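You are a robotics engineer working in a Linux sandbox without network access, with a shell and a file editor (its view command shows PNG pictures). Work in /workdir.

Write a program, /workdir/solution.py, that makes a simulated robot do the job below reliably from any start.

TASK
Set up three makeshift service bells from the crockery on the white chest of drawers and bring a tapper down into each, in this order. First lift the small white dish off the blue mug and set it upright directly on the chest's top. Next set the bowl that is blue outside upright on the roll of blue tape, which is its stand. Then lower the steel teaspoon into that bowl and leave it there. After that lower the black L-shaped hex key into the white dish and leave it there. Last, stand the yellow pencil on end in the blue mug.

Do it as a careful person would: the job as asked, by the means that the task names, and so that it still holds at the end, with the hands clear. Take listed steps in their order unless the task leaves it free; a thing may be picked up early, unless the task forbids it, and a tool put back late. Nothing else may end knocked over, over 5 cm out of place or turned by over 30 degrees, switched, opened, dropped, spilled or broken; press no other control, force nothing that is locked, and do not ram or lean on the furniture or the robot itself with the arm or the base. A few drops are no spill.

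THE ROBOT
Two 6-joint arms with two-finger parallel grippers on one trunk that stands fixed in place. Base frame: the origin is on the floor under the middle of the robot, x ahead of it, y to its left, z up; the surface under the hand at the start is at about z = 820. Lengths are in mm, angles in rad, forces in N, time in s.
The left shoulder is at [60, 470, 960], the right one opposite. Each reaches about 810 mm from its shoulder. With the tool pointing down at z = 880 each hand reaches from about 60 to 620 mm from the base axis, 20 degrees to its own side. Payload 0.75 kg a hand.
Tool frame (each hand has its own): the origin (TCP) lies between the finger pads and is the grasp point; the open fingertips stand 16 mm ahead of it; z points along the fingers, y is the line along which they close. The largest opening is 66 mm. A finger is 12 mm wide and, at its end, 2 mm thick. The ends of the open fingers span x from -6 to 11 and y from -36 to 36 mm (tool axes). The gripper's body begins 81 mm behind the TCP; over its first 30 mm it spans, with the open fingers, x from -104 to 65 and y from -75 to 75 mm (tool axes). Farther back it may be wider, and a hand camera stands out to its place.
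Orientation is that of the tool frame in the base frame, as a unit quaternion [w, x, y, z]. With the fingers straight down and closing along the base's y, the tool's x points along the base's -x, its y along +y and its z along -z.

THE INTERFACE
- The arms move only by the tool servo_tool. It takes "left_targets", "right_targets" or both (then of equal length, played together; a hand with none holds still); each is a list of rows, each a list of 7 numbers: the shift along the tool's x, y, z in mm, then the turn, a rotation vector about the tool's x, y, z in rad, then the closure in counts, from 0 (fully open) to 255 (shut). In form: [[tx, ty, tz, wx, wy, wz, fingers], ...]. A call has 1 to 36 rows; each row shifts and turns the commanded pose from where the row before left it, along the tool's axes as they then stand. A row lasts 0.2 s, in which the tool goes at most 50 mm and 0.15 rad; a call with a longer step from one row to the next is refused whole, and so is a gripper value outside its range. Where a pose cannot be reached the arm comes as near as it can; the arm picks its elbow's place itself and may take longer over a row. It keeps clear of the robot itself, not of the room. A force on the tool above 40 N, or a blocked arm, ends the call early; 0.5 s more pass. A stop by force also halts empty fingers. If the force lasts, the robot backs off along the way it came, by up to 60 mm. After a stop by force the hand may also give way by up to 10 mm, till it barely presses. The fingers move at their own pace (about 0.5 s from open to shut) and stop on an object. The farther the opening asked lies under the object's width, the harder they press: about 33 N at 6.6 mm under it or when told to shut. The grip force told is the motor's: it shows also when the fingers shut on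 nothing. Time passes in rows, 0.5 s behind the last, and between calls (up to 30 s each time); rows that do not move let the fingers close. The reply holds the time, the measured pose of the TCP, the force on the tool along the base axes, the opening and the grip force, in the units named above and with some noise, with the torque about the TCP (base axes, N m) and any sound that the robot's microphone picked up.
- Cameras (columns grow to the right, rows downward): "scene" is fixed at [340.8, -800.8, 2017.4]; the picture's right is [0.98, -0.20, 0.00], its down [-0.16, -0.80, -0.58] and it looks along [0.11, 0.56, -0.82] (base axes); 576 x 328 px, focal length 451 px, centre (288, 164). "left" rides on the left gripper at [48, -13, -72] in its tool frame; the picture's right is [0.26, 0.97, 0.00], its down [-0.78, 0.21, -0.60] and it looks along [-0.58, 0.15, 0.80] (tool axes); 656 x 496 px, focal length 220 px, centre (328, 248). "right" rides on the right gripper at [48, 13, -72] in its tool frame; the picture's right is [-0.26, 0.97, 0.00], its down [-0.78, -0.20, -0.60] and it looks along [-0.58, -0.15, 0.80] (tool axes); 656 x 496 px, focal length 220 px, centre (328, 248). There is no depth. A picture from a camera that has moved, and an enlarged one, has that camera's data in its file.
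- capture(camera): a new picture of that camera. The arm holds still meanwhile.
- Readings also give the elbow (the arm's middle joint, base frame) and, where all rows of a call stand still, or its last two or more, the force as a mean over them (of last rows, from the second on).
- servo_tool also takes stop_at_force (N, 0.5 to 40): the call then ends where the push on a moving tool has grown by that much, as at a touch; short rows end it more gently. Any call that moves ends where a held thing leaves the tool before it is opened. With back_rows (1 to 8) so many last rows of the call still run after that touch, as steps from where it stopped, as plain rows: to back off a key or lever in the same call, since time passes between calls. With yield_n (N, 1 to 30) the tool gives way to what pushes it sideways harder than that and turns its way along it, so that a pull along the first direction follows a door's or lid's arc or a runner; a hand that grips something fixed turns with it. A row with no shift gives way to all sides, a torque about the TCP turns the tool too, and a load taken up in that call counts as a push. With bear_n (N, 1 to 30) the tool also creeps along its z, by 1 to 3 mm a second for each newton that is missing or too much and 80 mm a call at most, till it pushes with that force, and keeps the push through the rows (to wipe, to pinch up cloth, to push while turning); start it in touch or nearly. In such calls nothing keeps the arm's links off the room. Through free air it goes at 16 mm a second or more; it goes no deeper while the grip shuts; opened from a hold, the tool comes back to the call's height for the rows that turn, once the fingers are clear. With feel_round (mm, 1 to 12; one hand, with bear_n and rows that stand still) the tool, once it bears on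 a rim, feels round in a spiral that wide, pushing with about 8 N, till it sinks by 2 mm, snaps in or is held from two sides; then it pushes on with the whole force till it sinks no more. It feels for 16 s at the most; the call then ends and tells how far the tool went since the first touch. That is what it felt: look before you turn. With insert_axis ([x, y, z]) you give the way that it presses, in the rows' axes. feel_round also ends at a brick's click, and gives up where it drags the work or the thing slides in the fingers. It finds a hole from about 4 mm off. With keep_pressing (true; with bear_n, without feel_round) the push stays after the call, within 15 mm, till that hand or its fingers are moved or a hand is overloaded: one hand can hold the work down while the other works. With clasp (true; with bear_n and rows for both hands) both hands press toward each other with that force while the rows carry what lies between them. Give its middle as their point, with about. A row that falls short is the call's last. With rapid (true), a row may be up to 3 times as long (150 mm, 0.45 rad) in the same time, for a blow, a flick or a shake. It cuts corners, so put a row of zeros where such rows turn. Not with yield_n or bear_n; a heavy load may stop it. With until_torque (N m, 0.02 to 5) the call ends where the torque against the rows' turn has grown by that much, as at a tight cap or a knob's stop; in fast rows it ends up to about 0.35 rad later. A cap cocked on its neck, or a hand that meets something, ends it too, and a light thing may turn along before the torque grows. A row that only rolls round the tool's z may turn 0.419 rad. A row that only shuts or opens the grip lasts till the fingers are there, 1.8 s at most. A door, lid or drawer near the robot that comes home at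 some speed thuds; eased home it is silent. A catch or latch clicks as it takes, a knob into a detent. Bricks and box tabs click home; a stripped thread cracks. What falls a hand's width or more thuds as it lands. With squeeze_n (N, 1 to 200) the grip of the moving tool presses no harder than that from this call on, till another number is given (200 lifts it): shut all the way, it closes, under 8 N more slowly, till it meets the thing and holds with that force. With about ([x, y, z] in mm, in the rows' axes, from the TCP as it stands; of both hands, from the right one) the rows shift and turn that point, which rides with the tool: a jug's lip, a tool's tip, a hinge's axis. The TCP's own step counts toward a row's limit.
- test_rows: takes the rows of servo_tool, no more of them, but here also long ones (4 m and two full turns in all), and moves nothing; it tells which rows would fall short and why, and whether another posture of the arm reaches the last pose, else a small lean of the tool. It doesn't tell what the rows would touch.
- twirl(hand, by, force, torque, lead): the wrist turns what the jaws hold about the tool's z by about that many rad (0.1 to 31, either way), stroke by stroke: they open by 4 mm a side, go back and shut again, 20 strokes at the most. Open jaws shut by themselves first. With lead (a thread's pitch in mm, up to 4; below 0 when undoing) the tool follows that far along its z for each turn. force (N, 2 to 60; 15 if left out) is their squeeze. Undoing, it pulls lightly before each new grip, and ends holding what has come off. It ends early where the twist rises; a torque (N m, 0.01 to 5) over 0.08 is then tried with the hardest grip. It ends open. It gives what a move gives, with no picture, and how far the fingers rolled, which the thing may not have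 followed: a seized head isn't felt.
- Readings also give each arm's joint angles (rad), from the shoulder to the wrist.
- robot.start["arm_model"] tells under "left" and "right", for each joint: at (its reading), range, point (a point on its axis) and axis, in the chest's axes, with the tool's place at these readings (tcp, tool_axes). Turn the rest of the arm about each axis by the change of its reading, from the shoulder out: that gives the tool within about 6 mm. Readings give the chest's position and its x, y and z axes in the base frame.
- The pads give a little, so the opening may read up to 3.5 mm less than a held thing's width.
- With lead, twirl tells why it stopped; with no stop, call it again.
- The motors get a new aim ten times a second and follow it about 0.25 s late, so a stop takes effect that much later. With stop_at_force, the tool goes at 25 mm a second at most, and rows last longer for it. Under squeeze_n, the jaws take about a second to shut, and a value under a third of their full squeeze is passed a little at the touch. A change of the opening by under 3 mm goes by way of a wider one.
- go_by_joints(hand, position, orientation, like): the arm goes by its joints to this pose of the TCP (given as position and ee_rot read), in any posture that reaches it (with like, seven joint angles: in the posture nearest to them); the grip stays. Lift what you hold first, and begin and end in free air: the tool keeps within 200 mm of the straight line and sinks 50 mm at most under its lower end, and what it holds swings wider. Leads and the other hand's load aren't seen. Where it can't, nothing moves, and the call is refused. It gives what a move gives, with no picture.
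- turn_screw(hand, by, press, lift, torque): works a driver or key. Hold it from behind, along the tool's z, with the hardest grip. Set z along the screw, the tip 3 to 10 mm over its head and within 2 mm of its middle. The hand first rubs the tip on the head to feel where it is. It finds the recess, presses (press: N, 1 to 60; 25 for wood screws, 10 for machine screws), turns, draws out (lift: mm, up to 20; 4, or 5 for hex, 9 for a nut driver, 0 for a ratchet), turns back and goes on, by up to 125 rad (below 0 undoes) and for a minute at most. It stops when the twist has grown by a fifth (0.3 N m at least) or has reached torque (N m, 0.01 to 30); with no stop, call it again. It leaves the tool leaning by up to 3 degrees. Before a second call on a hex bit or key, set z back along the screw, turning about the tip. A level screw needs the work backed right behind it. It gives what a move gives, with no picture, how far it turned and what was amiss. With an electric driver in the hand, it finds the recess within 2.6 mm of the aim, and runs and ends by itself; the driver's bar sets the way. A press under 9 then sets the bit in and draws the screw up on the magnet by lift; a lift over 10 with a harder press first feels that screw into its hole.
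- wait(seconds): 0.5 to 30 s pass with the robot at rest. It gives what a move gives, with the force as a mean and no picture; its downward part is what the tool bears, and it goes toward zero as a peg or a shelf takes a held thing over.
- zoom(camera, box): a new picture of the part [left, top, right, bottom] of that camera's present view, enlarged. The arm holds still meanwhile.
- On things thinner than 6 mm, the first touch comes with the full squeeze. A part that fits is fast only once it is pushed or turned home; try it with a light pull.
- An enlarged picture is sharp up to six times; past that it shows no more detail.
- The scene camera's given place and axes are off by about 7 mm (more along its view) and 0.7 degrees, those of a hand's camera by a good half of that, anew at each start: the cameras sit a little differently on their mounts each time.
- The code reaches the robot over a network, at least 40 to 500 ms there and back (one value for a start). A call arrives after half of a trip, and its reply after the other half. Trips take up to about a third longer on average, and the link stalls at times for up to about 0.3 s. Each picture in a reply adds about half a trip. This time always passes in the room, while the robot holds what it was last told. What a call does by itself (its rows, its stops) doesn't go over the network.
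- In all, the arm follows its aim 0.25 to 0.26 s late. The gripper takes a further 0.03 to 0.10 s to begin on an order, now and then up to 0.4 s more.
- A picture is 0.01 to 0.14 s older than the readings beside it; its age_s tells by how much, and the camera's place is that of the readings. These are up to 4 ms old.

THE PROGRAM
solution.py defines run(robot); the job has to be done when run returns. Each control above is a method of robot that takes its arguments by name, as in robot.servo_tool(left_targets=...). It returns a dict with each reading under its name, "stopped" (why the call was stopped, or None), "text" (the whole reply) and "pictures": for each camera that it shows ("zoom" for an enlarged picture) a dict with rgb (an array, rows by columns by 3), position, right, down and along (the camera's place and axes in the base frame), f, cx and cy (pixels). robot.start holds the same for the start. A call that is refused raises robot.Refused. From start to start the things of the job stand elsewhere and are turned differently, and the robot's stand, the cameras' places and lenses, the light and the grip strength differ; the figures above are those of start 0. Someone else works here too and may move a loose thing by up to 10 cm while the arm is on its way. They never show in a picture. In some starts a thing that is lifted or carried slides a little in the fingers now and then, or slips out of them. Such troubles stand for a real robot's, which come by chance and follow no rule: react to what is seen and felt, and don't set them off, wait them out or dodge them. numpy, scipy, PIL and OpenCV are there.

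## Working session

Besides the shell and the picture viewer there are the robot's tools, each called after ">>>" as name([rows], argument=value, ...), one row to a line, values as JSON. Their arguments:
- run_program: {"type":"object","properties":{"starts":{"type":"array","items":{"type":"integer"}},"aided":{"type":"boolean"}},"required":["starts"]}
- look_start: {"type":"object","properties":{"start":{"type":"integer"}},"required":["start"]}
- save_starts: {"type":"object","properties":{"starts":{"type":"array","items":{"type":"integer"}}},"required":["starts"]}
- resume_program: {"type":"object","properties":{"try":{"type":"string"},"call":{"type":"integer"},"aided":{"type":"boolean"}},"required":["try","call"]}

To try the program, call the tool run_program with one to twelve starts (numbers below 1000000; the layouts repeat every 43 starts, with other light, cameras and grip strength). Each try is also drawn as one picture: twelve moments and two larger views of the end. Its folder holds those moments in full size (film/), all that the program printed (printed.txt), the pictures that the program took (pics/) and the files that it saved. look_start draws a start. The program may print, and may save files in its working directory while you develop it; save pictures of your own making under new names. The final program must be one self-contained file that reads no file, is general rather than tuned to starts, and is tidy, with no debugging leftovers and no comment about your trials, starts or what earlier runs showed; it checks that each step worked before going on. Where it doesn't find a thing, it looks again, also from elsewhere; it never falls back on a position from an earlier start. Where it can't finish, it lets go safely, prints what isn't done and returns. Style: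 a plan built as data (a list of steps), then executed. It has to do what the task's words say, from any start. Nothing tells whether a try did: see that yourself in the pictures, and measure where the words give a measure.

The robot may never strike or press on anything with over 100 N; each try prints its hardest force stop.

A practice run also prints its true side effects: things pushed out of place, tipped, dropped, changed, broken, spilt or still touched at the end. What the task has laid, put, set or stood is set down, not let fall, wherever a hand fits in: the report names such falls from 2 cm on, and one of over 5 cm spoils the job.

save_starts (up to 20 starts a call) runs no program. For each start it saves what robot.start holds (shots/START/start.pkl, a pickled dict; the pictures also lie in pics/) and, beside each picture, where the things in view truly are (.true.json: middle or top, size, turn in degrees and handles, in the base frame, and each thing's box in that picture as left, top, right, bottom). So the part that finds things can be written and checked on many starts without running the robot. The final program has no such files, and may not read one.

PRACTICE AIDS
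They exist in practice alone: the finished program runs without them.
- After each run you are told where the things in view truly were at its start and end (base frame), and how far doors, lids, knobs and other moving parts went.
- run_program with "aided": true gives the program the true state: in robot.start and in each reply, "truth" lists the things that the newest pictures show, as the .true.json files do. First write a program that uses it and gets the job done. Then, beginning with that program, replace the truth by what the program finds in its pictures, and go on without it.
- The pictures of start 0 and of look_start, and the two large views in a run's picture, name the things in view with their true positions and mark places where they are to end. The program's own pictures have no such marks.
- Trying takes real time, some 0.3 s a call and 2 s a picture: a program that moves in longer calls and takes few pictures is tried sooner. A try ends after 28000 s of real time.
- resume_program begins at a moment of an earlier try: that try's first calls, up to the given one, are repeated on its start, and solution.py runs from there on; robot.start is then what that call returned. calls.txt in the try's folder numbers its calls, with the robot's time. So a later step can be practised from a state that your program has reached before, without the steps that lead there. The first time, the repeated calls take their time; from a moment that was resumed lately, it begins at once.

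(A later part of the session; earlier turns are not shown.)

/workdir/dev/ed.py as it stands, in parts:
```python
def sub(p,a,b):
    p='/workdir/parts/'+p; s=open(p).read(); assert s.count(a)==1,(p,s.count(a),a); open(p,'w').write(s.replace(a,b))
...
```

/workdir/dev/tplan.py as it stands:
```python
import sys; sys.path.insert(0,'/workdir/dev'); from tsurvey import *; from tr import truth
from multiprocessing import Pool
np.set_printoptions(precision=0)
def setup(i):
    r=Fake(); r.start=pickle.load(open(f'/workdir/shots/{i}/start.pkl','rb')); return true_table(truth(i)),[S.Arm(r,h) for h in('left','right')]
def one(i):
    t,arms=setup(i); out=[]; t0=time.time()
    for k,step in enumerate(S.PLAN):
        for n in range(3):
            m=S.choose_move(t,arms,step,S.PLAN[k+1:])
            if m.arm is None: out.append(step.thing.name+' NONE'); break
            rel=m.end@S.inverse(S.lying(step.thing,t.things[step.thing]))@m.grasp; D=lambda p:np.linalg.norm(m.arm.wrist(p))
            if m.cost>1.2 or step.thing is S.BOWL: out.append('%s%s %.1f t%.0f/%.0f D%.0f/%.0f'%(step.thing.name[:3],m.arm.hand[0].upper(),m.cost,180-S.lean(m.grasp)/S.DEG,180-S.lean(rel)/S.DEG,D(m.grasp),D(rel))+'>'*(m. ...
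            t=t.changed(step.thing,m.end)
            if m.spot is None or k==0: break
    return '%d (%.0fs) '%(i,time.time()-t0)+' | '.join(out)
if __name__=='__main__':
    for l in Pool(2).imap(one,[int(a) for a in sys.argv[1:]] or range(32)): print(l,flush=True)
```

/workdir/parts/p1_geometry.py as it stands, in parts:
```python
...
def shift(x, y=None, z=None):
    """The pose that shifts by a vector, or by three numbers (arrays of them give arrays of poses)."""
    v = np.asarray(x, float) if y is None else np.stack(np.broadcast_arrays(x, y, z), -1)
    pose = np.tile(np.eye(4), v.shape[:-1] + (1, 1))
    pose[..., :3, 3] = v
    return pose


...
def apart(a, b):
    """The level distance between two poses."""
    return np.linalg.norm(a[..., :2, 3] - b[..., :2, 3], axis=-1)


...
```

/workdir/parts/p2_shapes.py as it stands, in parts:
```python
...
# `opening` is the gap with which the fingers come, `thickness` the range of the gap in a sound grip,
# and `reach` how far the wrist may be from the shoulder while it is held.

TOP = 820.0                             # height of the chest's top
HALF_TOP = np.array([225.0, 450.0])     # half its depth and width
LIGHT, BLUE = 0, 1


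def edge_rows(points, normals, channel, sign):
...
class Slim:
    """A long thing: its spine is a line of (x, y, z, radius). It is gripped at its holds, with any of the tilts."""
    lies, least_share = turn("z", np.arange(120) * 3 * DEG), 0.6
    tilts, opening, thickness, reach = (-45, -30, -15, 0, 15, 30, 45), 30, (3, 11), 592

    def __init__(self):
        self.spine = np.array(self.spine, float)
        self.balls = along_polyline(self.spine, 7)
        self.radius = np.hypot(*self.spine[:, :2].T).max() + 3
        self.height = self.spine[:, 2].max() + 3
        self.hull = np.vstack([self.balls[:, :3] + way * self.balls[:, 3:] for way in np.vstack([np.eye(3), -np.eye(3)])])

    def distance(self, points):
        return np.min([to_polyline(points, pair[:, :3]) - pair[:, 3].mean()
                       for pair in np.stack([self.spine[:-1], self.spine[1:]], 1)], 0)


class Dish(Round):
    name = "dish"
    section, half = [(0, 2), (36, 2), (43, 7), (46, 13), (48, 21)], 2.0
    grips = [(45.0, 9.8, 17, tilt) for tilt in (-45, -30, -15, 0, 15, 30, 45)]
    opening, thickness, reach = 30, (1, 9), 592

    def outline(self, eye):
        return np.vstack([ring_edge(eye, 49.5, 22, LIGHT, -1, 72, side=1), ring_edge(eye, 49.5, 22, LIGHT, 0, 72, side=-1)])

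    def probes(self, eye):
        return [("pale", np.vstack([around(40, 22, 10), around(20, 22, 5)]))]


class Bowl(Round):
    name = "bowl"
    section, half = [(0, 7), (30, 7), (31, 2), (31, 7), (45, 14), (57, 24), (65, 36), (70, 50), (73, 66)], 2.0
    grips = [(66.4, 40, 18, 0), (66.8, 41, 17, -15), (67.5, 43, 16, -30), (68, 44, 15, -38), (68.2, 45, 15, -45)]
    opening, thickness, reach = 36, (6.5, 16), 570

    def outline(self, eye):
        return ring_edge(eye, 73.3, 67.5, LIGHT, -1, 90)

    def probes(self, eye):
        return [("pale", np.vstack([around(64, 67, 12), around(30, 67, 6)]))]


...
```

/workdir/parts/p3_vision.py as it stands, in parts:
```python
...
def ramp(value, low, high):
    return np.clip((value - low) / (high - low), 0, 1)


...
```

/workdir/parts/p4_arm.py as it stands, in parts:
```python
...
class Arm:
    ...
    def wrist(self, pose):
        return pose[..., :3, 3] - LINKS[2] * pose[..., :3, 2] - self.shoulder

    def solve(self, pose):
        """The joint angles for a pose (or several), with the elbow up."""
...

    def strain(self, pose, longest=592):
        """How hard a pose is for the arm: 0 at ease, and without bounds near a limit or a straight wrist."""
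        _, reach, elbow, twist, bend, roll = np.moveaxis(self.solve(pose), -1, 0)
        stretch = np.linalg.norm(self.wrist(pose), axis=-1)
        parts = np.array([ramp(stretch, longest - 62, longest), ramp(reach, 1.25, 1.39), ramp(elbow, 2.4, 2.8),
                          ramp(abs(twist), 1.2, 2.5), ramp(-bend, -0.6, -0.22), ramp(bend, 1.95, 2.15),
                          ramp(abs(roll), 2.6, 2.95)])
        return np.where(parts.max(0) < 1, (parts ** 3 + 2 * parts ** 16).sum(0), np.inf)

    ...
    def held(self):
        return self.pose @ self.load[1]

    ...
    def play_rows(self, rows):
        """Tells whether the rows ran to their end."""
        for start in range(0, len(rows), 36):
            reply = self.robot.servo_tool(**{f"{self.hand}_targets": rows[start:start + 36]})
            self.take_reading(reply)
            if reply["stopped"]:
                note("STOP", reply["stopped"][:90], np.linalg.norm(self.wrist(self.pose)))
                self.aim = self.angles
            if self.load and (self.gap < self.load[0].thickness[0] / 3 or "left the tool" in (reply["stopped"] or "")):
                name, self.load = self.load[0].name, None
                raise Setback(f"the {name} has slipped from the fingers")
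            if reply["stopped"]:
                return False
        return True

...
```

View /workdir/out/a.png

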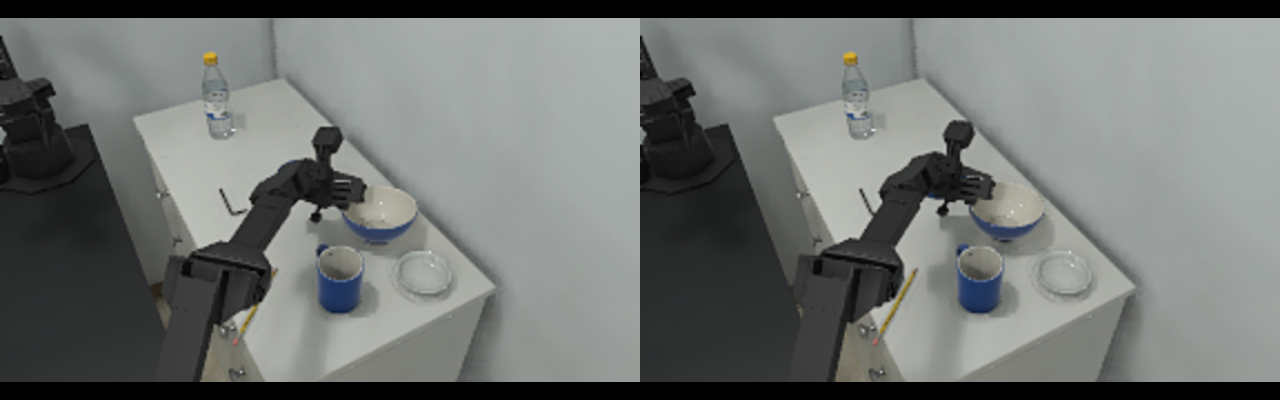

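```bash
cd /workdir; cat dev/ed.py; cat > /tmp/e1.py <<'E'
import sys; sys.path.insert(0,'/workdir/dev'); from ed import *
sub('p4_arm','''    def strain(self, pose, longest=592):
        """How hard a pose is for the arm: 0 at ease, and without bounds near a limit or a straight wrist."""
        _, reach, elbow, twist, bend, roll = np.moveaxis(self.solve(pose), -1, 0)
        stretch = np.linalg.norm(self.wrist(pose), axis=-1)
        parts = np.array([ramp(stretch, longest - 62, longest), ramp(reach, 1.25, 1.39), ramp(elbow, 2.4, 2.8),
                          ramp(abs(twist), 1.2, 2.5), ramp(-bend, -0.6, -0.22), ramp(bend, 1.95, 2.15),
                          ramp(abs(roll), 2.6, 2.95)])''','''    def strain(self, pose, limits=FULL_REACH):
        """How hard a pose is for the arm: 0 at ease, and without bounds near a limit or a straight wrist."""
        _, reach, elbow, twist, bend, roll = np.moveaxis(self.solve(pose), -1, 0)
        stretch, level = np.linalg.norm(self.wrist(pose), axis=-1), apart(pose, shift(self.shoulder))
        parts = np.array([ramp(stretch - limits[0], -62, 0), ramp(level - limits[1], -70, 0),
                          ramp(reach, 1.25, 1.39), ramp(elbow, 2.4, 2.8), ramp(abs(twist), 1.2, 2.5),
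                          ramp(-bend, -0.6, -0.22), ramp(bend, 1.95, 2.15), ramp(abs(roll), 2.6, 2.95)])''')
sub('p4_arm','''                self.aim = self.angles
            if self.load and''','''                self.aim, self.bias = self.angles, np.zeros(6)
            if self.load and''')
sub('p2_shapes','''# and `reach` how far the wrist may be from the shoulder while it is held.
''','''# and `reach` how far the wrist and, on the level, the TCP may be from the shoulder while it is held.
''')
sub('p2_shapes','''LIGHT, BLUE = 0, 1
''','''LIGHT, BLUE = 0, 1
FULL_REACH = np.array([592.0, 860.0])
''')
sub('p2_shapes','30, (3, 11), 592','30, (3, 11), FULL_REACH')
sub('p2_shapes','30, (1, 9), 592','30, (1, 9), FULL_REACH')
sub('p2_shapes','36, (6.5, 16), 570','36, (6.5, 16), np.array([575.0, 695.0])')
E
python /tmp/e1.py; sed -i "s|D(m.grasp),D(rel))+'>'|D(m.grasp),D(rel))+' r%.0f/%.0f'%(S.apart(m.grasp,S.shift(m.arm.shoulder)),S.apart(rel,S.shift(m.arm.shoulder)))+'>'|" dev/tplan.py; nproc; time python dev/tplan.py
```

```text
def sub(p,a,b):
    p='/workdir/parts/'+p; s=open(p).read(); assert s.count(a)==1,(p,s.count(a),a); open(p,'w').write(s.replace(a,b))
def cut(p,a,b,new):
    p='/workdir/parts/'+p; s=open(p).read(); i=s.index(a); j=s.index(b,i) if b else len(s); open(p,'w').write(s[:i]+new+s[j:])
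2
0 (9s) bowL 0.7 t34/34 D547/492 r638/587
1 (10s) bowR 3.7 t47/47 D558/519 r699/616> | bowL 0.0 t18/18 D455/450 r493/486
2 (16s) bowR 4.6 t34/34 D554/549 r605/643> | bowL 1.6 t47/47 D556/487 r691/548
3 (12s) bowL 0.6 t34/34 D538/489 r629/538 | penL 2.2 t12/12 D531/519 r565/536>
4 (16s) bowR 2.0 t23/23 D550/494 r617/559> | bowL 0.0 t18/18 D487/487 r503/485 | spoR 2.1 t15/15 D553/552 r590/599>
5 (11s) bowR 2.4 t23/23 D546/499 r609/541> | bowL 0.3 t18/18 D548/508 r600/555
6 (11s) bowR 1.1 t40/40 D530/548 r654/662 | spoL 1.2 t15/37 D547/494 r575/581
7 (4s) bowL 0.6 t34/34 D542/447 r638/509
8 (16s) bowR 3.3 t18/18 D543/529 r594/580> | bowL 1.6 t47/47 D556/477 r691/537 | spoR 1.9 t15/15 D449/520 r482/565>
9 (12s) bowR 4.1 t47/47 D546/552 r688/591> | bowL 0.0 t18/18 D525/475 r576/519
10 (8s) bowL 0.3 t18/18 D546/500 r598/546
11 (8s) bowL 0.5 t34/34 D533/470 r623/555
12 (9s) bowR 2.5 t40/40 D544/524 r655/604> | bowL 0.1 t18/18 D532/489 r583/496
13 (25s) disR 1.2 t34/34 D495/578 r454/682> | bowR 2.4 t18/18 D497/510 r544/559> | bowL 0.9 t40/40 D491/544 r579/657 | spoL 3.1 t30/52 D557/569 r648/710
14 (20s) disR 1.2 t34/34 D460/578 r452/682> | bowR 3.2 t34/34 D538/535 r641/629> | bowL 1.0 t40/40 D549/479 r659/553 | spoR 2.2 t0/0 D547/543 r541/538>
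15 (13s) disR 2.1 t34/34 D520/577 r508/682> | bowL 1.1 t40/40 D548/531 r659/639 | spoL 2.1 t0/45 D552/577 r546/708 | penR 1.3 t12/93 D557/524 r586/551
16 (13s) bowR 2.6 t34/34 D551/514 r648/563> | bowL 0.0 t18/18 D512/486 r563/530 | hexL 1.9 t0/0 D442/530 r435/524>
17 (13s) bowR 1.8 t18/18 D466/477 r502/527> | bowL 0.3 t23/23 D544/505 r606/558 | spoL 1.3 t30/0 D572/562 r637/541
18 (15s) bowR 3.9 t47/47 D550/500 r693/582> | bowL 0.1 t18/18 D539/452 r591/494 | hexL 2.6 t15/15 D433/519 r479/561>
19 (8s) bowR 0.6 t34/34 D532/535 r623/630 | spoR 1.5 t15/37 D399/580 r429/689 | hexR 1.2 t30/4 D519/521 r544/520
20 (11s) bowR 2.5 t34/34 D554/518 r650/609> | bowL 0.0 t18/18 D474/413 r521/444
21 (7s) bowL 0.0 t18/18 D510/524 r561/571
22 (17s) bowR 2.3 t34/34 D543/471 r641/556> | bowL 0.0 t18/18 D460/493 r493/528 | spoR 4.1 t30/30 D581/513 r646/596>
23 (9s) bowL 0.4 t23/23 D549/320 r612/363
24 (7s) bowL 0.2 t18/18 D542/480 r593/526
25 (12s) bowL 1.9 t47/47 D561/468 r692/532
26 (11s) bowR 2.8 t34/34 D529/535 r632/634> | bowL 0.7 t34/34 D548/480 r644/574
27 (8s) bowL 0.0 t18/18 D498/522 r547/569
28 (5s) bowL 0.1 t18/18 D537/420 r588/462
29 (8s) bowL 0.6 t34/34 D540/488 r636/554
30 (8s) bowL 0.0 t18/18 D507/453 r553/498
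31 (5s) bowL 0.3 t18/18 D548/463 r599/500Traceback (most recent call last):
  File "/tmp/e1.py", line 2, in <module>
    sub('p4_arm','''    def strain(self, pose, longest=592):
    ~~~^^^^^^^^^^^^^^^^^^^^^^^^^^^^^^^^^^^^^^^^^^^^^^^^^^^^^
            """How hard a pose is for the arm: 0 at ease, and without bounds near a limit or a straight wrist."""
            ^^^^^^^^^^^^^^^^^^^^^^^^^^^^^^^^^^^^^^^^^^^^^^^^^^^^^^^^^^^^^^^^^^^^^^^^^^^^^^^^^^^^^^^^^^^^^^^^^^^^^
    ...<9 lines>...
                              ramp(reach, 1.25, 1.39), ramp(elbow, 2.4, 2.8), ramp(abs(twist), 1.2, 2.5),
                              ^^^^^^^^^^^^^^^^^^^^^^^^^^^^^^^^^^^^^^^^^^^^^^^^^^^^^^^^^^^^^^^^^^^^^^^^^^^
                              ramp(-bend, -0.6, -0.22), ramp(bend, 1.95, 2.15), ramp(abs(roll), 2.6, 2.95)])''')
                              ^^^^^^^^^^^^^^^^^^^^^^^^^^^^^^^^^^^^^^^^^^^^^^^^^^^^^^^^^^^^^^^^^^^^^^^^^^^^^^^^^^
  File "/workdir/dev/ed.py", line 2, in sub
    p='/workdir/parts/'+p; s=open(p).read(); assert s.count(a)==1,(p,s.count(a),a); open(p,'w').write(s.replace(a,b))
                             ~~~~^^^
FileNotFoundError: [Errno 2] No such file or directory: '/workdir/parts/p4_arm'

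real	2m59.257s
user	5m48.006s
sys	0m3.220s
```

```bash
cd /workdir; sed -i "s/p='\/workdir\/parts\/'+p;/p='\/workdir\/parts\/'+p.removesuffix('.py')+'.py';/" dev/ed.py; sed -i 's/575.0, 695.0/590.0, 690.0/' /tmp/e1.py; python /tmp/e1.py; time python dev/tplan.py 1 2 5 8 9 12 13 15 18 20 25 26
```

```text
1 (12s) bowR 4.7 t23/23 D582/413 r646/471> | bowL 0.0 t18/18 D530/434 r582/477
2 (16s) bowR 3.8 t18/18 D562/561 r609/595> | bowL 1.8 t40/40 D572/518 r678/545
5 (10s) bowR 2.0 t23/23 D546/499 r609/541> | bowL 0.1 t18/18 D548/517 r600/559
8 (20s) bowR 3.4 t18/18 D543/529 r594/580> | bowL 1.8 t40/40 D572/508 r678/534 | spoR 1.9 t15/15 D449/520 r482/565>
9 (11s) bowR 2.7 t23/23 D575/549 r637/590> | bowL 0.0 t18/18 D525/489 r576/525
12 (11s) bowR 2.3 t34/34 D557/526 r657/605> | bowL 0.0 t18/18 D532/417 r583/458
13 (25s) disR 1.2 t34/34 D495/578 r454/682> | bowR 2.2 t18/18 D497/510 r544/559> | bowL 0.7 t34/34 D496/559 r581/646 | spoL 3.1 t30/52 D557/569 r648/710
15 (12s) disR 2.1 t34/34 D520/577 r508/682> | bowL 0.8 t34/34 D565/548 r648/629 | spoL 2.1 t0/45 D552/577 r546/708 | penR 1.3 t12/93 D557/524 r586/551
18 (17s) bowR 3.9 t23/23 D587/522 r654/579> | bowL 0.0 t18/18 D539/468 r591/500 | hexL 2.6 t15/15 D433/519 r479/561>
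20 (10s) bowR 2.4 t34/34 D554/550 r650/643> | bowL 0.0 t18/18 D501/392 r547/432
25 (12s) bowL 2.2 t47/47 D572/440 r679/540
26 (11s) bowR 2.3 t18/18 D545/561 r597/612> | bowL 0.5 t23/23 D570/516 r629/553
real	1m25.395s
user	2m43.829s
sys	0m1.878s
```

```bash
cd /workdir; cat parts/p3_vision.py; cat dev/sm.py dev/tsv.py
```

```text
# ---------------------------------------------------------------- seeing

def ramp(value, low, high):
    return np.clip((value - low) / (high - low), 0, 1)


def sample(image, pixels, outside=0.0):
    """The image at an array of pixel positions."""
    flat = pixels.reshape(-1, 2).astype(np.float32)
    padded = np.zeros((len(flat) // 1024 + 1, 1024, 2), np.float32)
    padded.reshape(-1, 2)[:len(flat)] = flat
    values = cv2.remap(image, padded, None, cv2.INTER_LINEAR, borderValue=outside)
    return values.reshape(-1)[:len(flat)].reshape(pixels.shape[:-1])


def camera_pose(picture):
    pose = shift(picture["position"])
    axes = np.column_stack([picture["right"], picture["down"], picture["along"]])
    pose[:3, :3] = Rotation.from_matrix(axes).as_matrix()
    return pose


class View:
    """A picture with its camera. `open` is 0 where the picture tells nothing, as behind the fingers."""

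    def __init__(self, picture, pose, top):
        self.rgb = picture["rgb"]
        self.pose, self.f = pose, picture["f"]
        self.centre = np.array([picture["cx"], picture["cy"]]) - 0.5
        self.open = np.zeros(self.rgb.shape[:2], np.float32)
        self.open[2:-2, 2:-2] = 1
        image = cv2.GaussianBlur(self.rgb.astype(np.float32), (0, 0), 0.8)
        image /= self.white(top)
        self.red = image[..., 0] - image[..., 1] - abs(image[..., 1] - image[..., 2]) / 2
        self.channels = (image @ np.float32([0.4, 0.45, 0.15]), image[..., 2] - image[..., 0])
        self.colours = {}

    @property
    def eye(self):
        return self.pose[:3, 3]

    def project(self, points):
        local = (points - self.eye) @ self.pose[:3, :3]
        pixels = self.centre + self.f * local[..., :2] / np.maximum(local[..., 2:], 1.0)
        return np.where(local[..., 2:] > 5, np.clip(pixels, -20000, 20000), -20000)

    def white(self, top):
        """The colour of the chest's top in this light."""
        grid = np.array(list(product(np.linspace(-1, 1, 30), np.linspace(-1, 1, 60), [0])))
        pixels = self.project(place(top, grid * [*HALF_TOP, 0]))
        column, row = pixels[sample(self.open, pixels) > 0.5].astype(int).T
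        colours = (self.rgb[row, column] if len(row) > 50 else self.rgb[::8, ::8]).reshape(-1, 3).astype(np.float32)
        brightness = colours.sum(1)
        return np.maximum(np.median(colours[brightness >= 0.75 * np.percentile(brightness, 85)], 0), 20)

    def colour(self, name):
        """How well each pixel fits the name, from 0 to 1."""
        if name not in self.colours:
            light, blue = self.channels
            if name.startswith("not "):
                fit = 1 - self.colour(name[4:])
            elif name == "blue":
                fit = ramp(blue / (light + 0.15), 0.2, 0.4)
            elif name == "yellow":
                fit = ramp(-blue / (light + 0.15), 0.3, 0.5)
            elif name == "pink":
                fit = ramp(self.red / (light + 0.15), 0.04, 0.14)
            elif name == "black":
                fit = ramp(-light, -0.62, -0.42) * ramp(-abs(blue), -0.16, -0.1)
            elif name == "pale":
                fit = ramp(light, 0.45, 0.6) * ramp(-abs(blue), -0.28, -0.18)
            else:
                size = min(int(46 * self.f / max(self.eye[2] - TOP, 60)) | 1, 151)
                ground = cv2.medianBlur(np.clip(light * 150, 1, 255).astype(np.uint8), size) / np.float32(150)
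                contrast = cv2.GaussianBlur(abs(light / ground - 1), (0, 0), 1)
                fit = ramp(contrast, 0.04, 0.13) * ramp(-abs(blue), -0.2, -0.12) * ramp(light, 0.15, 0.3)
            self.colours[name] = fit.astype(np.float32)
        return self.colours[name]

    def cover(self, points, margin=0, mask=None):
        """Blanks the convex outline of the points in the mask, or else in `open`."""
        mask = self.open if mask is None else mask
        ahead = points[(points - self.eye) @ self.pose[:3, 2] > 6]
        if len(ahead) > 2:
            hull = cv2.convexHull(np.rint(self.project(ahead)).astype(np.int32))
            cv2.fillConvexPoly(mask, hull, 0)
            if margin:
                cv2.polylines(mask, [hull], True, 0, 2 * margin)

    def within(self, points):
        """A mask that is open inside the convex outline of the points alone."""
        outside = np.ones_like(self.open)
        self.cover(points, 0, outside)
        return 1 - outside

    def edges(self, shape, pose, mask):
        """The open part of a shape's outline: its rows in the base frame, its pixels and their normals."""
        rows = shape.outline(place(inverse(pose), self.eye)[0])
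        rows[:, :3], rows[:, 3:6] = place(pose, rows[:, :3]), rows[:, 3:6] @ pose[:3, :3].T
        pixels = self.project(rows[:, :3])
        seen = sample(mask, pixels) > 0.9
        return rows[seen], pixels[seen], unit(rows[seen, 3:6] @ self.pose[:3, :2]), seen.sum() / max(len(seen), 1)

    def steps(self, rows, pixels, normals, reach, mask):
        """For each point of an outline, the strength of its kind of edge at each pixel across it."""
        across = pixels[:, None] + np.arange(-reach - 1, reach + 2)[:, None] * normals[:, None]
        aside = normals[:, None, ::-1] * [1, -1]
        light, blue = (sum(sample(channel, across + k * aside) for k in (-1, 0, 1)) / 3 for channel in self.channels)
        profile = np.where(rows[:, 6:7] == LIGHT, light, blue)
        step = (profile[:, 2:] - profile[:, :-2]) / 2
        step = np.where(rows[:, 7:8] == 0, abs(step), step * rows[:, 7:8])
        clear = sample(mask, across) > 0.9
        return np.maximum(step, 0) * (clear[:, 2:] & clear[:, :-2])

    def colour_score(self, shape, pose, offsets, mask):
        """How well the probes fit at the pose, shifted by each offset: that of the worst kind of probe."""
        scores = []
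        for name, points in shape.probes(place(inverse(pose), self.eye)[0]):
            pixels = self.project(place(pose, points) + offsets[:, None])
            seen = sample(mask, pixels)
            scores.append(((sample(self.colour(name), pixels) * seen).sum(1) + 0.6) / (seen.sum(1) + 1))
        return np.min(scores, 0)


@dataclass
class Sighting:
    pose: np.ndarray
    support: float = 0.0        # share of the open outline that lies on edges
    share: float = 0.0          # share of the outline that is open
    colour: float = 0.0
    doubt: np.ndarray = None    # covariance of the pose

    @property
    def quality(self):
        return self.support * min(1.0, self.colour / 0.75) * min(1.0, self.share / 0.25)


def fit(view, shape, pose, doubt, reach, mask=None, seed=0):
    """Moves the shape, as far as the covariance `doubt` lets it, till its outline lies on the picture's edges.

    Within a wide reach (in pixels) poses are drawn at random; a narrow one is settled by least squares.
    """
    mask = view.open if mask is None else mask
    random, prior, expected = np.random.default_rng(seed), np.linalg.inv(doubt), pose
    for reach in [r for r in (reach, reach * 2 // 3, reach // 3) if r > 4] + [4, 3, 2, 2]:
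        rows, pixels, normals, share = view.edges(shape, pose, mask)
        if len(rows) < 8:
            return Sighting(expected, doubt=doubt)
        steps = view.steps(rows, pixels, normals, reach, mask)
        local = (rows[:, :3] - view.eye) @ view.pose[:3, :3]
        pull = np.column_stack([normals, -(normals * local[:, :2]).sum(1) / local[:, 2]])
        pull = view.f / local[:, 2:] * pull @ view.pose[:3, :3].T
        jacobian = np.column_stack([pull, np.cross(rows[:, :3] - pose[:3, 3], pull)])
        off, each, change = difference(pose, expected), np.arange(len(rows)), np.zeros(6)
        if reach > 4:
            scatter = np.linalg.inv(jacobian.T @ jacobian / len(rows) / (reach / 2.5) ** 2 + prior)
            scatter = np.linalg.cholesky(scatter + 1e-12 * np.eye(6))
            strength = np.pad(steps / (steps + 0.03), ((0, 0), (1, 1)))
            for scale in (1, 0.6, 0.35, 0.2, 0.1):
                blurred = cv2.GaussianBlur(strength, (0, 1), max(0.6, reach * scale / 8))
                draws = np.vstack([change, change + scale * random.standard_normal((1500, 6)) @ scatter.T])
                at = np.clip(np.rint(draws @ jacobian.T).astype(int) + reach + 1, 0, 2 * reach + 2)
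                strain = ((draws + off) @ prior * (draws + off)).sum(1)
                change = draws[np.argmax(blurred[each, at].sum(1) - 0.15 * strain)]
        else:
            peak = np.clip(steps.argmax(1), 1, 2 * reach - 1)
            before, here, after = (steps[each, peak + k] for k in (-1, 0, 1))
            found = (here > 0.007) & (here >= before) & (here >= after)
            miss = peak - reach + np.clip((before - after) / np.minimum(2 * (before - 2 * here + after), -1e-6), -1, 1)
            for _ in range(5):
                left = miss - jacobian @ change
                weights = found / (1 + (left / 0.8) ** 2)
                firmness = jacobian.T @ (jacobian * weights[:, None]) + prior
                change = np.linalg.solve(firmness, jacobian.T @ (weights * miss) - prior @ off)
        pose = nudged(pose, change)
    support = (found * ramp(-abs(left), -2.0, -1.0) * ramp(here, 0.004, 0.012)).mean()
    colour = view.colour_score(shape, pose, np.zeros((1, 3)), mask)[0] if shape.probes(view.eye) else 1.0
    return Sighting(pose, support, share, colour, np.linalg.inv(firmness))


def best_of(sightings):
    return max(sightings, key=lambda sighting: sighting.quality, default=Sighting(None))


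def best_fit(view, shape, pose, doubt, reach, mask=None):
    return best_of(fit(view, shape, pose, doubt, reach, mask, seed) for seed in range(3))


def likely_poses(view, shape, bases, offsets, mask, count):
    """The best few of all base poses, each shifted by every offset, by their probes and outlines."""
    middle, found = offsets.mean(0), []
    offsets = offsets - middle
    for base in bases:
        base = shift(middle) @ base
        colour = view.colour_score(shape, base, offsets, mask)
        hopeful, colour = offsets[colour > 0.45], colour[colour > 0.45]
        rows = shape.outline(place(inverse(base), view.eye)[0])[::2]
        points, normals = place(base, rows[:, :3]), rows[:, 3:6] @ base[:3, :3].T
        for start in range(0, len(hopeful), 4000):
            at = points + hopeful[start:start + 4000, None]
            span = np.maximum(np.linalg.norm(at - view.eye, axis=-1, keepdims=True) * 1.3 / view.f, 1.5)
            outer, inner = view.project(at + span * normals), view.project(at - span * normals)
            step = np.zeros(at.shape[:2])
            for number, channel in enumerate(view.channels):
                k = rows[:, 6] == number
                step[:, k] = sample(channel, outer[:, k]) - sample(channel, inner[:, k])
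            step = np.maximum(np.where(rows[:, 7] == 0, abs(step), step * rows[:, 7]), 0)
            seen = sample(mask, outer) * sample(mask, inner)
            edge = (step / (step + 0.05) * seen).sum(1) / np.maximum(seen.sum(1), 0.55 * len(rows))
            score = edge * colour[start:start + 4000]
            found += [(score[i], shift(hopeful[start + i]) @ base) for i in np.argsort(-score)[:40]]
    best = []
    for _, pose in sorted(found, key=lambda entry: -entry[0]):
        if all(apart(pose, other) > 8 or np.abs(pose - other)[:3, :3].max() > 0.25 for other in best):
            best.append(pose)
            if len(best) == count:
                break
    return best


def level_grid(middle, half, step):
    x, y = np.meshgrid(*(np.arange(-h, h + step / 2, step) for h in half))
    return np.column_stack([x.ravel(), y.ravel(), np.zeros(x.size)]) + [middle[0], middle[1], 0]


def search(view, shape, bases, offsets, doubt, mask=None, count=4):
    """The best sighting of the shape at any of the base poses, shifted by any of the offsets."""
    mask = view.open if mask is None else mask
    if isinstance(shape, Slim):
        name, points = shape.probes(view.eye)[0]
        spots = offsets + [0, 0, bases[0][2, 3] + points[:, 2].mean()]
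        pixels = view.project(spots)
        offsets = offsets[sample(cv2.dilate(view.colour(name) * mask, np.ones((3, 3))), pixels) > 0.5]
        bases = [base @ shift(-points.mean(0) * [1, 1, 0]) for base in bases]
    poses = likely_poses(view, shape, bases, offsets, mask, count) if len(offsets) else []
    return best_of(fit(view, shape, pose, doubt, 6, mask) for pose in poses)


def joined(wide, tiles):
    """One large picture from a camera's whole view and enlarged parts of it."""
    f = max(tile["f"] for tile in tiles)
    centre = np.array([wide["cx"], wide["cy"]]) * f / wide["f"]
    size = (2 * centre).astype(int)
    canvas = np.zeros((size[1], size[0], 3), np.uint8)
    for picture in [wide] + tiles:
        scale = f / picture["f"]
        origin = centre - 0.5 - scale * (np.array([picture["cx"], picture["cy"]]) - 0.5)
        warp = np.column_stack([scale * np.eye(2), origin])
        part = cv2.warpAffine(picture["rgb"], warp, size, flags=cv2.INTER_CUBIC, borderMode=cv2.BORDER_REPLICATE)
        inside = cv2.warpAffine(np.ones(picture["rgb"].shape[:2], np.uint8), warp, size, flags=cv2.INTER_NEAREST) > 0
        if picture is not wide:
            gain = canvas[inside].mean(0) / part[inside].mean(0)
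            part = np.clip(part * gain.astype(np.float32), 0, 255).astype(np.uint8)
        canvas[inside | (picture is wide)] = part[inside | (picture is wide)]
    return {"rgb": canvas, "f": f, "cx": centre[0], "cy": centre[1]}


"""Short summary of runs."""
import sys,glob,re,os
for d in sorted(glob.glob('/workdir/runs/%s_start*'%sys.argv[1]),key=lambda d:int(d.split('start')[1])):
    L=open(d+'/notes.txt').read().splitlines(); out=[]
    for l in L:
        w=l.split()
        if len(w)<2: continue
        if w[1]=='MOVE': m=re.search(r'MOVE (.*) (left|right) (\S+) (.*) tilt (\S+)',l); out.append('%s:%s%s%s/%s'%(w[0],m[1][:3],m[2][0].upper(),'>'*(m[4]!='None'),m[5]))
        elif w[1]=='SETBACK': out.append('[%s %s]'%(w[0],l.split('SETBACK ')[1].split(' @')[0].strip()))
        elif w[1]=='STOP': out.append('S%s'%w[-1][:3])
        elif w[1]=='LOOKOUT': out.append('L')
        elif w[1]=='END': out.append('n%s cpu%s'%(w[0],w[-1]))
        elif 'Traceback' in l: out.append('CRASH')
    p=open(d+'/printed.txt').read()
    print(d.split('start')[1],'OK' if 'three bells' in p else 'NOT',' '.join(out))
"""Offline test of update_map on cached mosaics."""
import sys; sys.path.insert(0,'/workdir/dev'); from tsurvey import *
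from multiprocessing import Pool
def one(run):
    table=None; st=[]; lines=[]; last=None
    for f in sorted(glob.glob('/tmp/sv/%s_*.pkl'%run)):
        pic,cam,top,T=pickle.load(open(f,'rb')); key=[t.get('centre') for t in T.values()]
        if key==last: continue
        last=key; t0=time.time(); v=S.View(pic,cam,top); table=table or S.Table(top); seen={}
        for s,(sup,_) in S.RESTS.items():
            t=T[N[s.name]]
            if s in table.things and s is not S.DISH and t['centre'][2]-(34 if s is S.BOWL else 0)>833 and table.things[s][2,3]<830 and sup in table.things and t['tilt']<(12 if s is S.BOWL else 190):
                table.things[s]=S.shift(table.things[sup][:3,3])@S.turn('z',t['yaw']*S.DEG)@S.pitched(S.RESTS[s][1])[0]
        S.note=lambda *a:seen.update(a[1])
        for g in (S.ROUND_THINGS,S.SLIM_THINGS): S.update_map(v,table,g)
        seen={s:S.Sighting(table.things.get(s,x.pose),x.support,x.share,x.colour) for s,x in seen.items()}; m=table.things.get(S.MUG); st.append(("handle",False,0,abs(np.arctan2(m[1,0],m[0,0])*57.3-T["mug"]["yaw"]) if m is not None else 999))
        out=[]; base=top[:3,3]-T['white chest top']['top']; bad=False
        for s,x in seen.items():
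            if N[s.name] not in T or s is S.BOTTLE and x.quality<S.LIKELY: continue
            t=T[N[s.name]]; e=np.zeros(3)+99 if x.pose is None else centre(s,x.pose)-t['centre']-base+(S.turn('z',t['yaw']*S.DEG)[:3,0]*18.5 if s is S.MUG else 0)
            wrong=np.linalg.norm(e)>(40 if t['tilt']>5 and s is S.SPOON else 12 if t['tilt']>5 or s in(S.BOTTLE,S.SPOON) else 8) or x.quality<S.LIKELY
            if x.pose is not None and isinstance(s,S.Slim) and t['tilt']<5: wrong|=abs((np.arctan2(x.pose[1,0],x.pose[0,0])/S.DEG-t['yaw']+180)%360-180)>6
            tl=' t%.0f/%.0f'%(S.lean(x.pose)/S.DEG,t['tilt']) if x.pose is not None and max(S.lean(x.pose)/S.DEG,t['tilt'])>2 else ''
            if wrong: out.append('%s %.2f/%.2f/%.2f %s%s'%(s.name[:4],x.support,x.share,x.colour,np.rint(e).astype(int),tl))
            bad|=wrong; st.append((s.name,t['tilt']>5,x.quality,np.linalg.norm(e[:2])))
        st.append(('time',False,time.time()-t0,time.time()-t0))
        if out: lines.append(' '.join([f[8:-4],' | '.join(out)]))
        if bad: cv2.imwrite('/workdir/out/sv_%s.png'%f[8:-4],draw(v,[(S.CHEST,top)]+[(s,x.pose) for s,x in seen.items()])[:,:,::-1])
    return st,lines
if __name__=='__main__':
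    runs=sorted({os.path.basename(f)[:-7] for p in sys.argv[1:] for f in glob.glob('/tmp/sv/%s_*.pkl'%p)}); ST=[]
    for st,lines in Pool(2).imap(one,runs):
        ST+=st
        for l in lines[:4]: print(' '.join(l.split()),flush=True)
    for k in sorted({s[:2] for s in ST}):
        a=np.array([s[2:] for s in ST if s[:2]==k]); print(k[0],'tilted'*k[1],len(a),'q %.2f %.2f %.2f'%tuple(np.percentile(a[:,0],[0,10,50])),'err %.1f %.1f'%tuple(np.percentile(a[:,1],[50,90])))
```

```bash
cd /workdir; grep -h "find" runs/013_start13/notes.txt | cut -c1-130 | tail -22; echo; for s in spoon "hex key" pencil dish bowl tape mug; do echo -n "$s: "; cat runs/013_*/notes.txt | grep "find $s" | sed "s/.*find $s //" | awk '{split($1,a,"/"); q=a[1]*(a[3]/0.75>1?1:a[3]/0.75)*(a[2]/0.25>1?1:a[2]/0.25); printf "%.2f\n",q}' | sort -n | head -24 | tr '\n' ' '; echo; done; grep -n "find\|MOVE\|SETB\|release" runs/013_start2/notes.txt | cut -c1-170 | sed -n 1,40p
```

```text
  12 find dish 0.88/0.89/0.97 [-0.1  0.2  0.3  0.  -0.   0. ]  @ [ 520 -295] z[914 937] y90 t0
  48 find bowl 0.91/0.71/0.98 [-0.1  0.1  0.2  0.1  0.   0.2]  @ [ 580 -145] z[820 888] y90 t0
  51 find bowl 0.89/0.60/0.97 [-0.1  0.1  0.1  0.1  0.   0.3]  @ [ 580 -145] z[820 888] y90 t0
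  90 find bowl 0.85/0.58/0.97 [ 0.4  0.1 -0.1  0.  -0.  -0. ]  @ [538 -71] z[820 888] y87 t0
  95 find bowl 0.98/0.59/0.97 [ 0.3  0.1 -0.   0.1 -0.1 -0.2]  @ [538 -71] z[820 888] y87 t0
 112 find tape 1.00/0.15/0.77 [-0.1  0.   0.   0.  -0.  -0. ]  @ [617  47] z[870 951] y100 t4
 115 find tape 0.99/0.55/0.90 [-0.6 -0.8  0.   0.   0.   0. ]  @ [617  47] z[870 951] y100 t4
 142 find spoon 0.51/1.00/0.57 [ 12.7 -11.3   0.    0.   -0.   -1.5]  @ [ 375 -137] z[820 834] y97 t0
 149 find spoon 0.63/1.00/0.77 [-3.9 -4.6  0.1  0.  -0.   2.2]  @ [ 375 -137] z[820 834] y97 t0
 154 find spoon 0.63/1.00/0.51 [ 0.5 -0.   0.1 -0.   0.   0.2]  @ [ 375 -137] z[820 834] y97 t0
 162 find spoon 0.72/0.91/0.61 [ 4.7  1.4  0.1  0.  -0.   4.9]  @ [ 375 -137] z[820 834] y97 t0
 164 find spoon 0.51/0.90/0.48 [  4.7 -12.9   0.    0.   -0.    5. ]  @ [ 375 -137] z[820 834] y97 t0
 171 find spoon 0.60/1.00/0.69 [-5.3 -2.8  0.1 -0.   0.  -0.1]  @ [ 375 -137] z[820 834] y97 t0
 176 find spoon 0.65/1.00/0.52 [-0.  -0.3 -0.1  0.   0.   0.1]  @ [ 375 -137] z[820 834] y97 t0
 183 find spoon 0.61/1.00/0.65 [-6.1 -2.9  0.  -0.  -0.   0.2]  @ [ 375 -137] z[820 834] y97 t0
 188 find spoon 0.59/1.00/0.50 [ 0.2 -0.1 -0.1 -0.  -0.   0.2]  @ [ 375 -137] z[820 834] y97 t0
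 195 find spoon 0.66/1.00/0.68 [-4.  -4.6  0.3 -0.  -0.   1.8]  @ [ 375 -137] z[820 834] y97 t0
 200 find spoon 0.54/1.00/0.48 [ 0.3  0.5 -0.  -0.   0.   0. ]  @ [ 375 -137] z[820 834] y97 t0
 207 find spoon 0.53/1.00/0.71 [-4.4 -4.8 -0.   0.  -0.   2.1]  @ [ 375 -137] z[820 834] y97 t0
 212 find spoon 0.64/1.00/0.48 [ 0.5 -0.   0.2 -0.   0.  -0. ]  @ [ 375 -137] z[820 834] y97 t0
 219 find spoon 0.61/1.00/0.68 [-4.2 -1.2 -0.3  0.   0.   1.3]  @ [ 375 -137] z[820 834] y97 t0
 224 find spoon 0.44/1.00/0.69 [10.1 -9.6 -0.1 -0.   0.  -8.8]  @ [ 375 -137] z[820 834] y97 t0

spoon: 0.33 0.35 0.39 0.39 0.40 0.41 0.43 0.45 0.50 0.51 0.52 0.53 0.55 0.55 0.57 0.58 0.59 0.60 0.60 0.60 0.62 0.62 0.63 0.63 
hex key: 0.85 0.92 0.92 0.93 0.93 0.93 0.97 0.98 0.99 1.00 1.00 1.00 1.00 1.00 1.00 1.00 1.00 1.00 1.00 1.00 1.00 1.00 
pencil: 0.61 0.69 0.76 0.78 0.88 0.90 0.93 0.93 0.94 0.94 0.94 0.94 0.94 0.97 0.97 0.99 0.99 1.00 1.00 1.00 
dish: 0.22 0.29 0.30 0.36 0.58 0.66 0.68 0.74 0.75 0.75 0.77 0.77 0.79 0.80 0.81 0.81 0.81 0.81 0.81 0.83 0.83 0.84 0.84 0.85 
bowl: 0.10 0.21 0.63 0.66 0.67 0.68 0.69 0.73 0.77 0.77 0.77 0.78 0.81 0.81 0.81 0.82 0.82 0.82 0.83 0.83 0.84 0.85 0.85 0.85 
tape: 0.00 0.00 0.00 0.29 0.32 0.38 0.51 0.60 0.60 0.64 0.68 0.79 0.79 0.79 0.79 0.80 0.80 0.92 0.99 0.99 0.99 0.99 1.00 1.00 
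mug: 0.00 0.00 0.00 0.00 0.00 0.01 0.01 0.10 0.14 0.16 0.18 0.21 0.35 0.76 0.83 0.98 0.98 0.99 1.00 1.00 
5:   5 MOVE dish right 0.1 [ 367.5 -114.7  820. ] tilt 14 
8:   9 find dish 0.89/0.99/0.98 [ 0.   0.3  0.3  0.  -0.1 -0. ]  @ [ 470 -180] z[914 937] y90 t0
10:  11 find dish 0.83/0.89/0.97 [-0.1  0.1  0.1  0.1 -0.1  0. ]  @ [ 470 -180] z[914 937] y90 t0
19:  40 release [ 1.7  0.2 -8.2  0.  -0.7 -0. ]  @ [ 367 -121] z[820 843] y88 t0
24:  46 MOVE bowl right 4.6 [567.5 -54.7 820. ] tilt 41 
26:  49 find bowl 0.95/0.73/0.98 [-0.2 -0.3  0.3  0.   0.1  0.2]  @ [ 640 -123] z[820 888] y-162 t0
28:  51 find bowl 0.90/0.72/0.98 [-0.2 -0.2  0.2  0.   0.1  0.2]  @ [ 640 -123] z[820 888] y-162 t0
37:  81 release [-0.7  1.6  0.5 -0.1 -0.2  0.4]  @ [564 -59] z[819 889] y141 t1
42:  87 MOVE bowl left 1.4 None tilt 47 
45:  91 find bowl 0.96/0.54/0.96 [ 0.3  0.  -0.1 -0.   0.   0.1]  @ [564 -59] z[820 888] y142 t0
47:  93 find bowl 1.00/0.60/0.97 [ 0.2 -0.  -0.1  0.  -0.  -0.1]  @ [564 -59] z[820 888] y142 t0
55: 107 find tape 0.00/0.13/0.10 [0. 0. 0. 0. 0. 0.]  @ [551  94] z[863 934] y161 t1
56: 110 find tape 0.02/0.44/0.10 [ 0.5 -0.   0.   0.   0.   0. ]  @ [551  94] z[863 934] y161 t1
62: 123 release [ 0.4 -1.2  6.3 -0.3 -0.4  0. ]  @ [552  95] z[840 920] y161 t3
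70: 133 MOVE bowl left 0.0 None tilt 18 
72: 135 find bowl 0.66/0.91/0.98 [-0.3 -0.1  0.3 -0.1  0.   0. ]  @ [552  93] z[845 913] y161 t0
74: 137 find bowl 0.63/0.86/0.97 [-0.1 -0.1  0.2 -0.1  0.1  0.2]  @ [552  93] z[845 913] y161 t0
80: 153 find tape 1.00/0.34/0.60 [ 0.1 -0.  -0.1 -0.1 -0.   0. ]  @ [537 134] z[889 962] y159 t2
81: 156 find tape 1.00/0.62/0.93 [ 3.2 -5.8  0.1 -0.  -0.   0. ]  @ [537 135] z[889 962] y159 t2
87: 175 release [-0.6 -5.4  5.  -1.1 -0.   0. ]  @ [540 134] z[841 917] y160 t2
92: 181 MOVE bowl left 0.0 None tilt 19 
94: 184 find bowl 0.69/0.80/0.98 [ 0.5  1.5 -0.5 -1.  -0.4  0.2]  @ [542 137] z[824 924] y161 t10
96: 187 find bowl 0.82/0.84/0.98 [-0.3  0.4  1.6  0.2  0.4 -0.1]  @ [542 137] z[824 924] y161 t10
102: 198 find tape 0.99/0.32/0.60 [-0.1  0.1  0.2  0.   0.  -0. ]  @ [540 135] z[882 955] y161 t2
103: 201 find tape 1.00/0.57/0.90 [-0.2 -0.2  0.1 -0.  -0.  -0. ]  @ [540 134] z[883 955] y161 t2
109: 219 release [-0.2 -2.6  1.1 -0.3  0.  -0.1]  @ [542 134] z[835 906] y161 t1
114: 225 MOVE spoon left 0.1 None tilt 0 
116: 228 find spoon 0.60/0.86/0.71 [-1.1  6.1 -0.  -0.   0.  -0.2]  @ [354  32] z[820 834] y-174 t0
118: 233 find spoon 0.63/0.81/0.79 [ 0.7  0.6 -0.  -0.   0.  -1.1]  @ [354  32] z[820 834] y-174 t0
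123: 250 find bowl 1.00/0.41/0.94 [ 0.1  0.  -0.  -0.  -0.  -0. ]  @ [557 129] z[ 941 1022] y165 t29
127: 269 release [ 0.7 -1.5  0.8 -0.1  0.   0.2]  @ [560 128] z[844 926] y166 t29
132: 275 MOVE hex key left 1.1 None tilt 15 
134: 278 find hex key 0.98/0.83/0.92 [-0.3 -0.   0.2 -0.   0.  -0.3]  @ [353 119] z[820 825] y9 t0
136: 283 find hex key 0.92/0.98/0.94 [-0.   0.  -0.1 -0.   0.   0. ]  @ [353 119] z[820 825] y9 t0
141: 299 find dish 1.00/0.17/0.87 [-0.3  3.8  0.  -0.   0.  -0. ]  @ [ 368 -135] z[898 945] y104 t27
142: 302 find dish 0.99/0.86/0.97 [-0.  -0.1  0.   0.  -0.   0. ]  @ [ 368 -135] z[898 945] y104 t27
146: 320 release [-2.   2.2 -8.8  1.   0.9 -0.2]  @ [ 370 -132] z[821 867] y105 t32
151: 326 MOVE pencil right 0.6 None tilt 25 
153: 329 find pencil 0.94/1.00/0.90 [ 0.2 -0.3  0.   0.  -0.  -0.3]  @ [352 -33] z[820 828] y12 t0
155: 331 find pencil 0.94/1.00/0.84 [ 0.2 -0.  -0.2 -0.   0.  -0.1]  @ [352 -33] z[820 828] y12 t0
```

```bash
cd /workdir; cat dev/looks.py dev/v.py dev/load.py; python dev/v.py 013_start13 149:150,150,500,420:2 154:150,150,500,420:2
```

```text
import sys,numpy as np,cv2
from load import load
S=sys.modules.get('sol') or load()
from rp import *; from harness import tpose,N; from mos import mosaic
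S.note=lambda *a:None
np.set_printoptions(precision=1,suppress=True,linewidth=200)
ALL=(S.DISH,S.BOWL,S.TAPE,S.MUG,S.BOTTLE,S.SPOON,S.KEY,S.PENCIL)
class Fake: pass
def true_table(T): return S.Table(S.shift(T['white chest top']['top']),{s:tpose(S,T,s) for s in ALL if N[s.name] in T and T[N[s.name]]['tilt']<6})
def looks(run):
    d,C=calls(run); f=Fake(); f.start=full(d,C[0]); arms={h:S.Arm(f,h) for h in('left','right')}; T={}
    for c in C:
        n,name,kw,r=c
        for t in r.get('truth',[]): T[t['name']]=t
        if 'left_position' in r:
            for a in arms.values(): a.take_reading(r)
        if name=='capture' and kw['camera']!='scene':
            a=arms[kw['camera']]; f.capture=lambda camera:full(d,c); t=true_table(T); v=a.view(t.top)
            a.locate(v,S.Table(t.top,{s:P for s,P in t.things.items() if P[2,3]<=825 or s is S.DISH}).landmarks(v))
            yield n,a,v,t,dict(T)
def ortho(v,P,xs,ys,z,k=4):
    X,Y=np.meshgrid(np.arange(*xs,1/k),np.arange(*ys,1/k)); pts=np.stack([X,Y,np.broadcast_to(z,X.shape)],-1) if not isinstance(z,str) else np.stack([X,0*X,-Y],-1)
    uv=v.project(S.place(P,pts.reshape(-1,3))).reshape(*X.shape,2).astype(np.float32)
    im=cv2.remap(v.rgb,uv,None,cv2.INTER_CUBIC)
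    for x in range(int(np.ceil(xs[0]/10))*10,xs[1],10): im[:(8 if x%50 else 20),int((x-xs[0])*k)]=(255,0,0)
    for y in range(int(np.ceil(ys[0]/10))*10,ys[1],10): im[int((y-ys[0])*k),:(8 if y%50 else 20)]=(255,0,0)
    return im
def draw(v,items,im=None,col=(255,0,0)):
    im=v.rgb.copy() if im is None else im
    for s,P in items:
        if P is None: continue
        for u in v.edges(s,P,v.open)[1]: cv2.circle(im,(int(u[0]*16),int(u[1]*16)),14,col,-1,cv2.LINE_AA,4)
    return im
import sys; sys.path.insert(0,'/workdir/dev')
from rp import *
"""v.py run n[:x0,y0,x1,y1[:scale]] ... -> out/a.png"""
d,C=calls(sys.argv[1]); ims=[]
for a in sys.argv[2:]:
    p=a.split(':'); im=list(full(d,C[int(p[0])])['pictures'].values())[0]['rgb']
    if len(p)>1: x0,y0,x1,y1=map(int,p[1].split(',')); im=im[y0:y1,x0:x1]
    if len(p)>2: im=cv2.resize(im,None,fx=float(p[2]),fy=float(p[2]),interpolation=cv2.INTER_CUBIC)
    ims.append(im)
h=max(i.shape[0] for i in ims); w=max(i.shape[1] for i in ims); nc=min(len(ims),max(1,1320//w)); W=np.zeros((h*((len(ims)+nc-1)//nc),w*nc,3),np.uint8)
for k,i in enumerate(ims): W[k//nc*h:k//nc*h+i.shape[0],k%nc*w:k%nc*w+i.shape[1]]=i
cv2.imwrite('/workdir/out/a.png',W[:,:,::-1])
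import glob,types,sys
def load(pattern='/workdir/parts/p*.py'):
    m=types.ModuleType('sol'); sys.modules['sol']=m
    for f in sorted(glob.glob(pattern)): exec(compile(open(f).read(),f,'exec'),m.__dict__)
    return m
```

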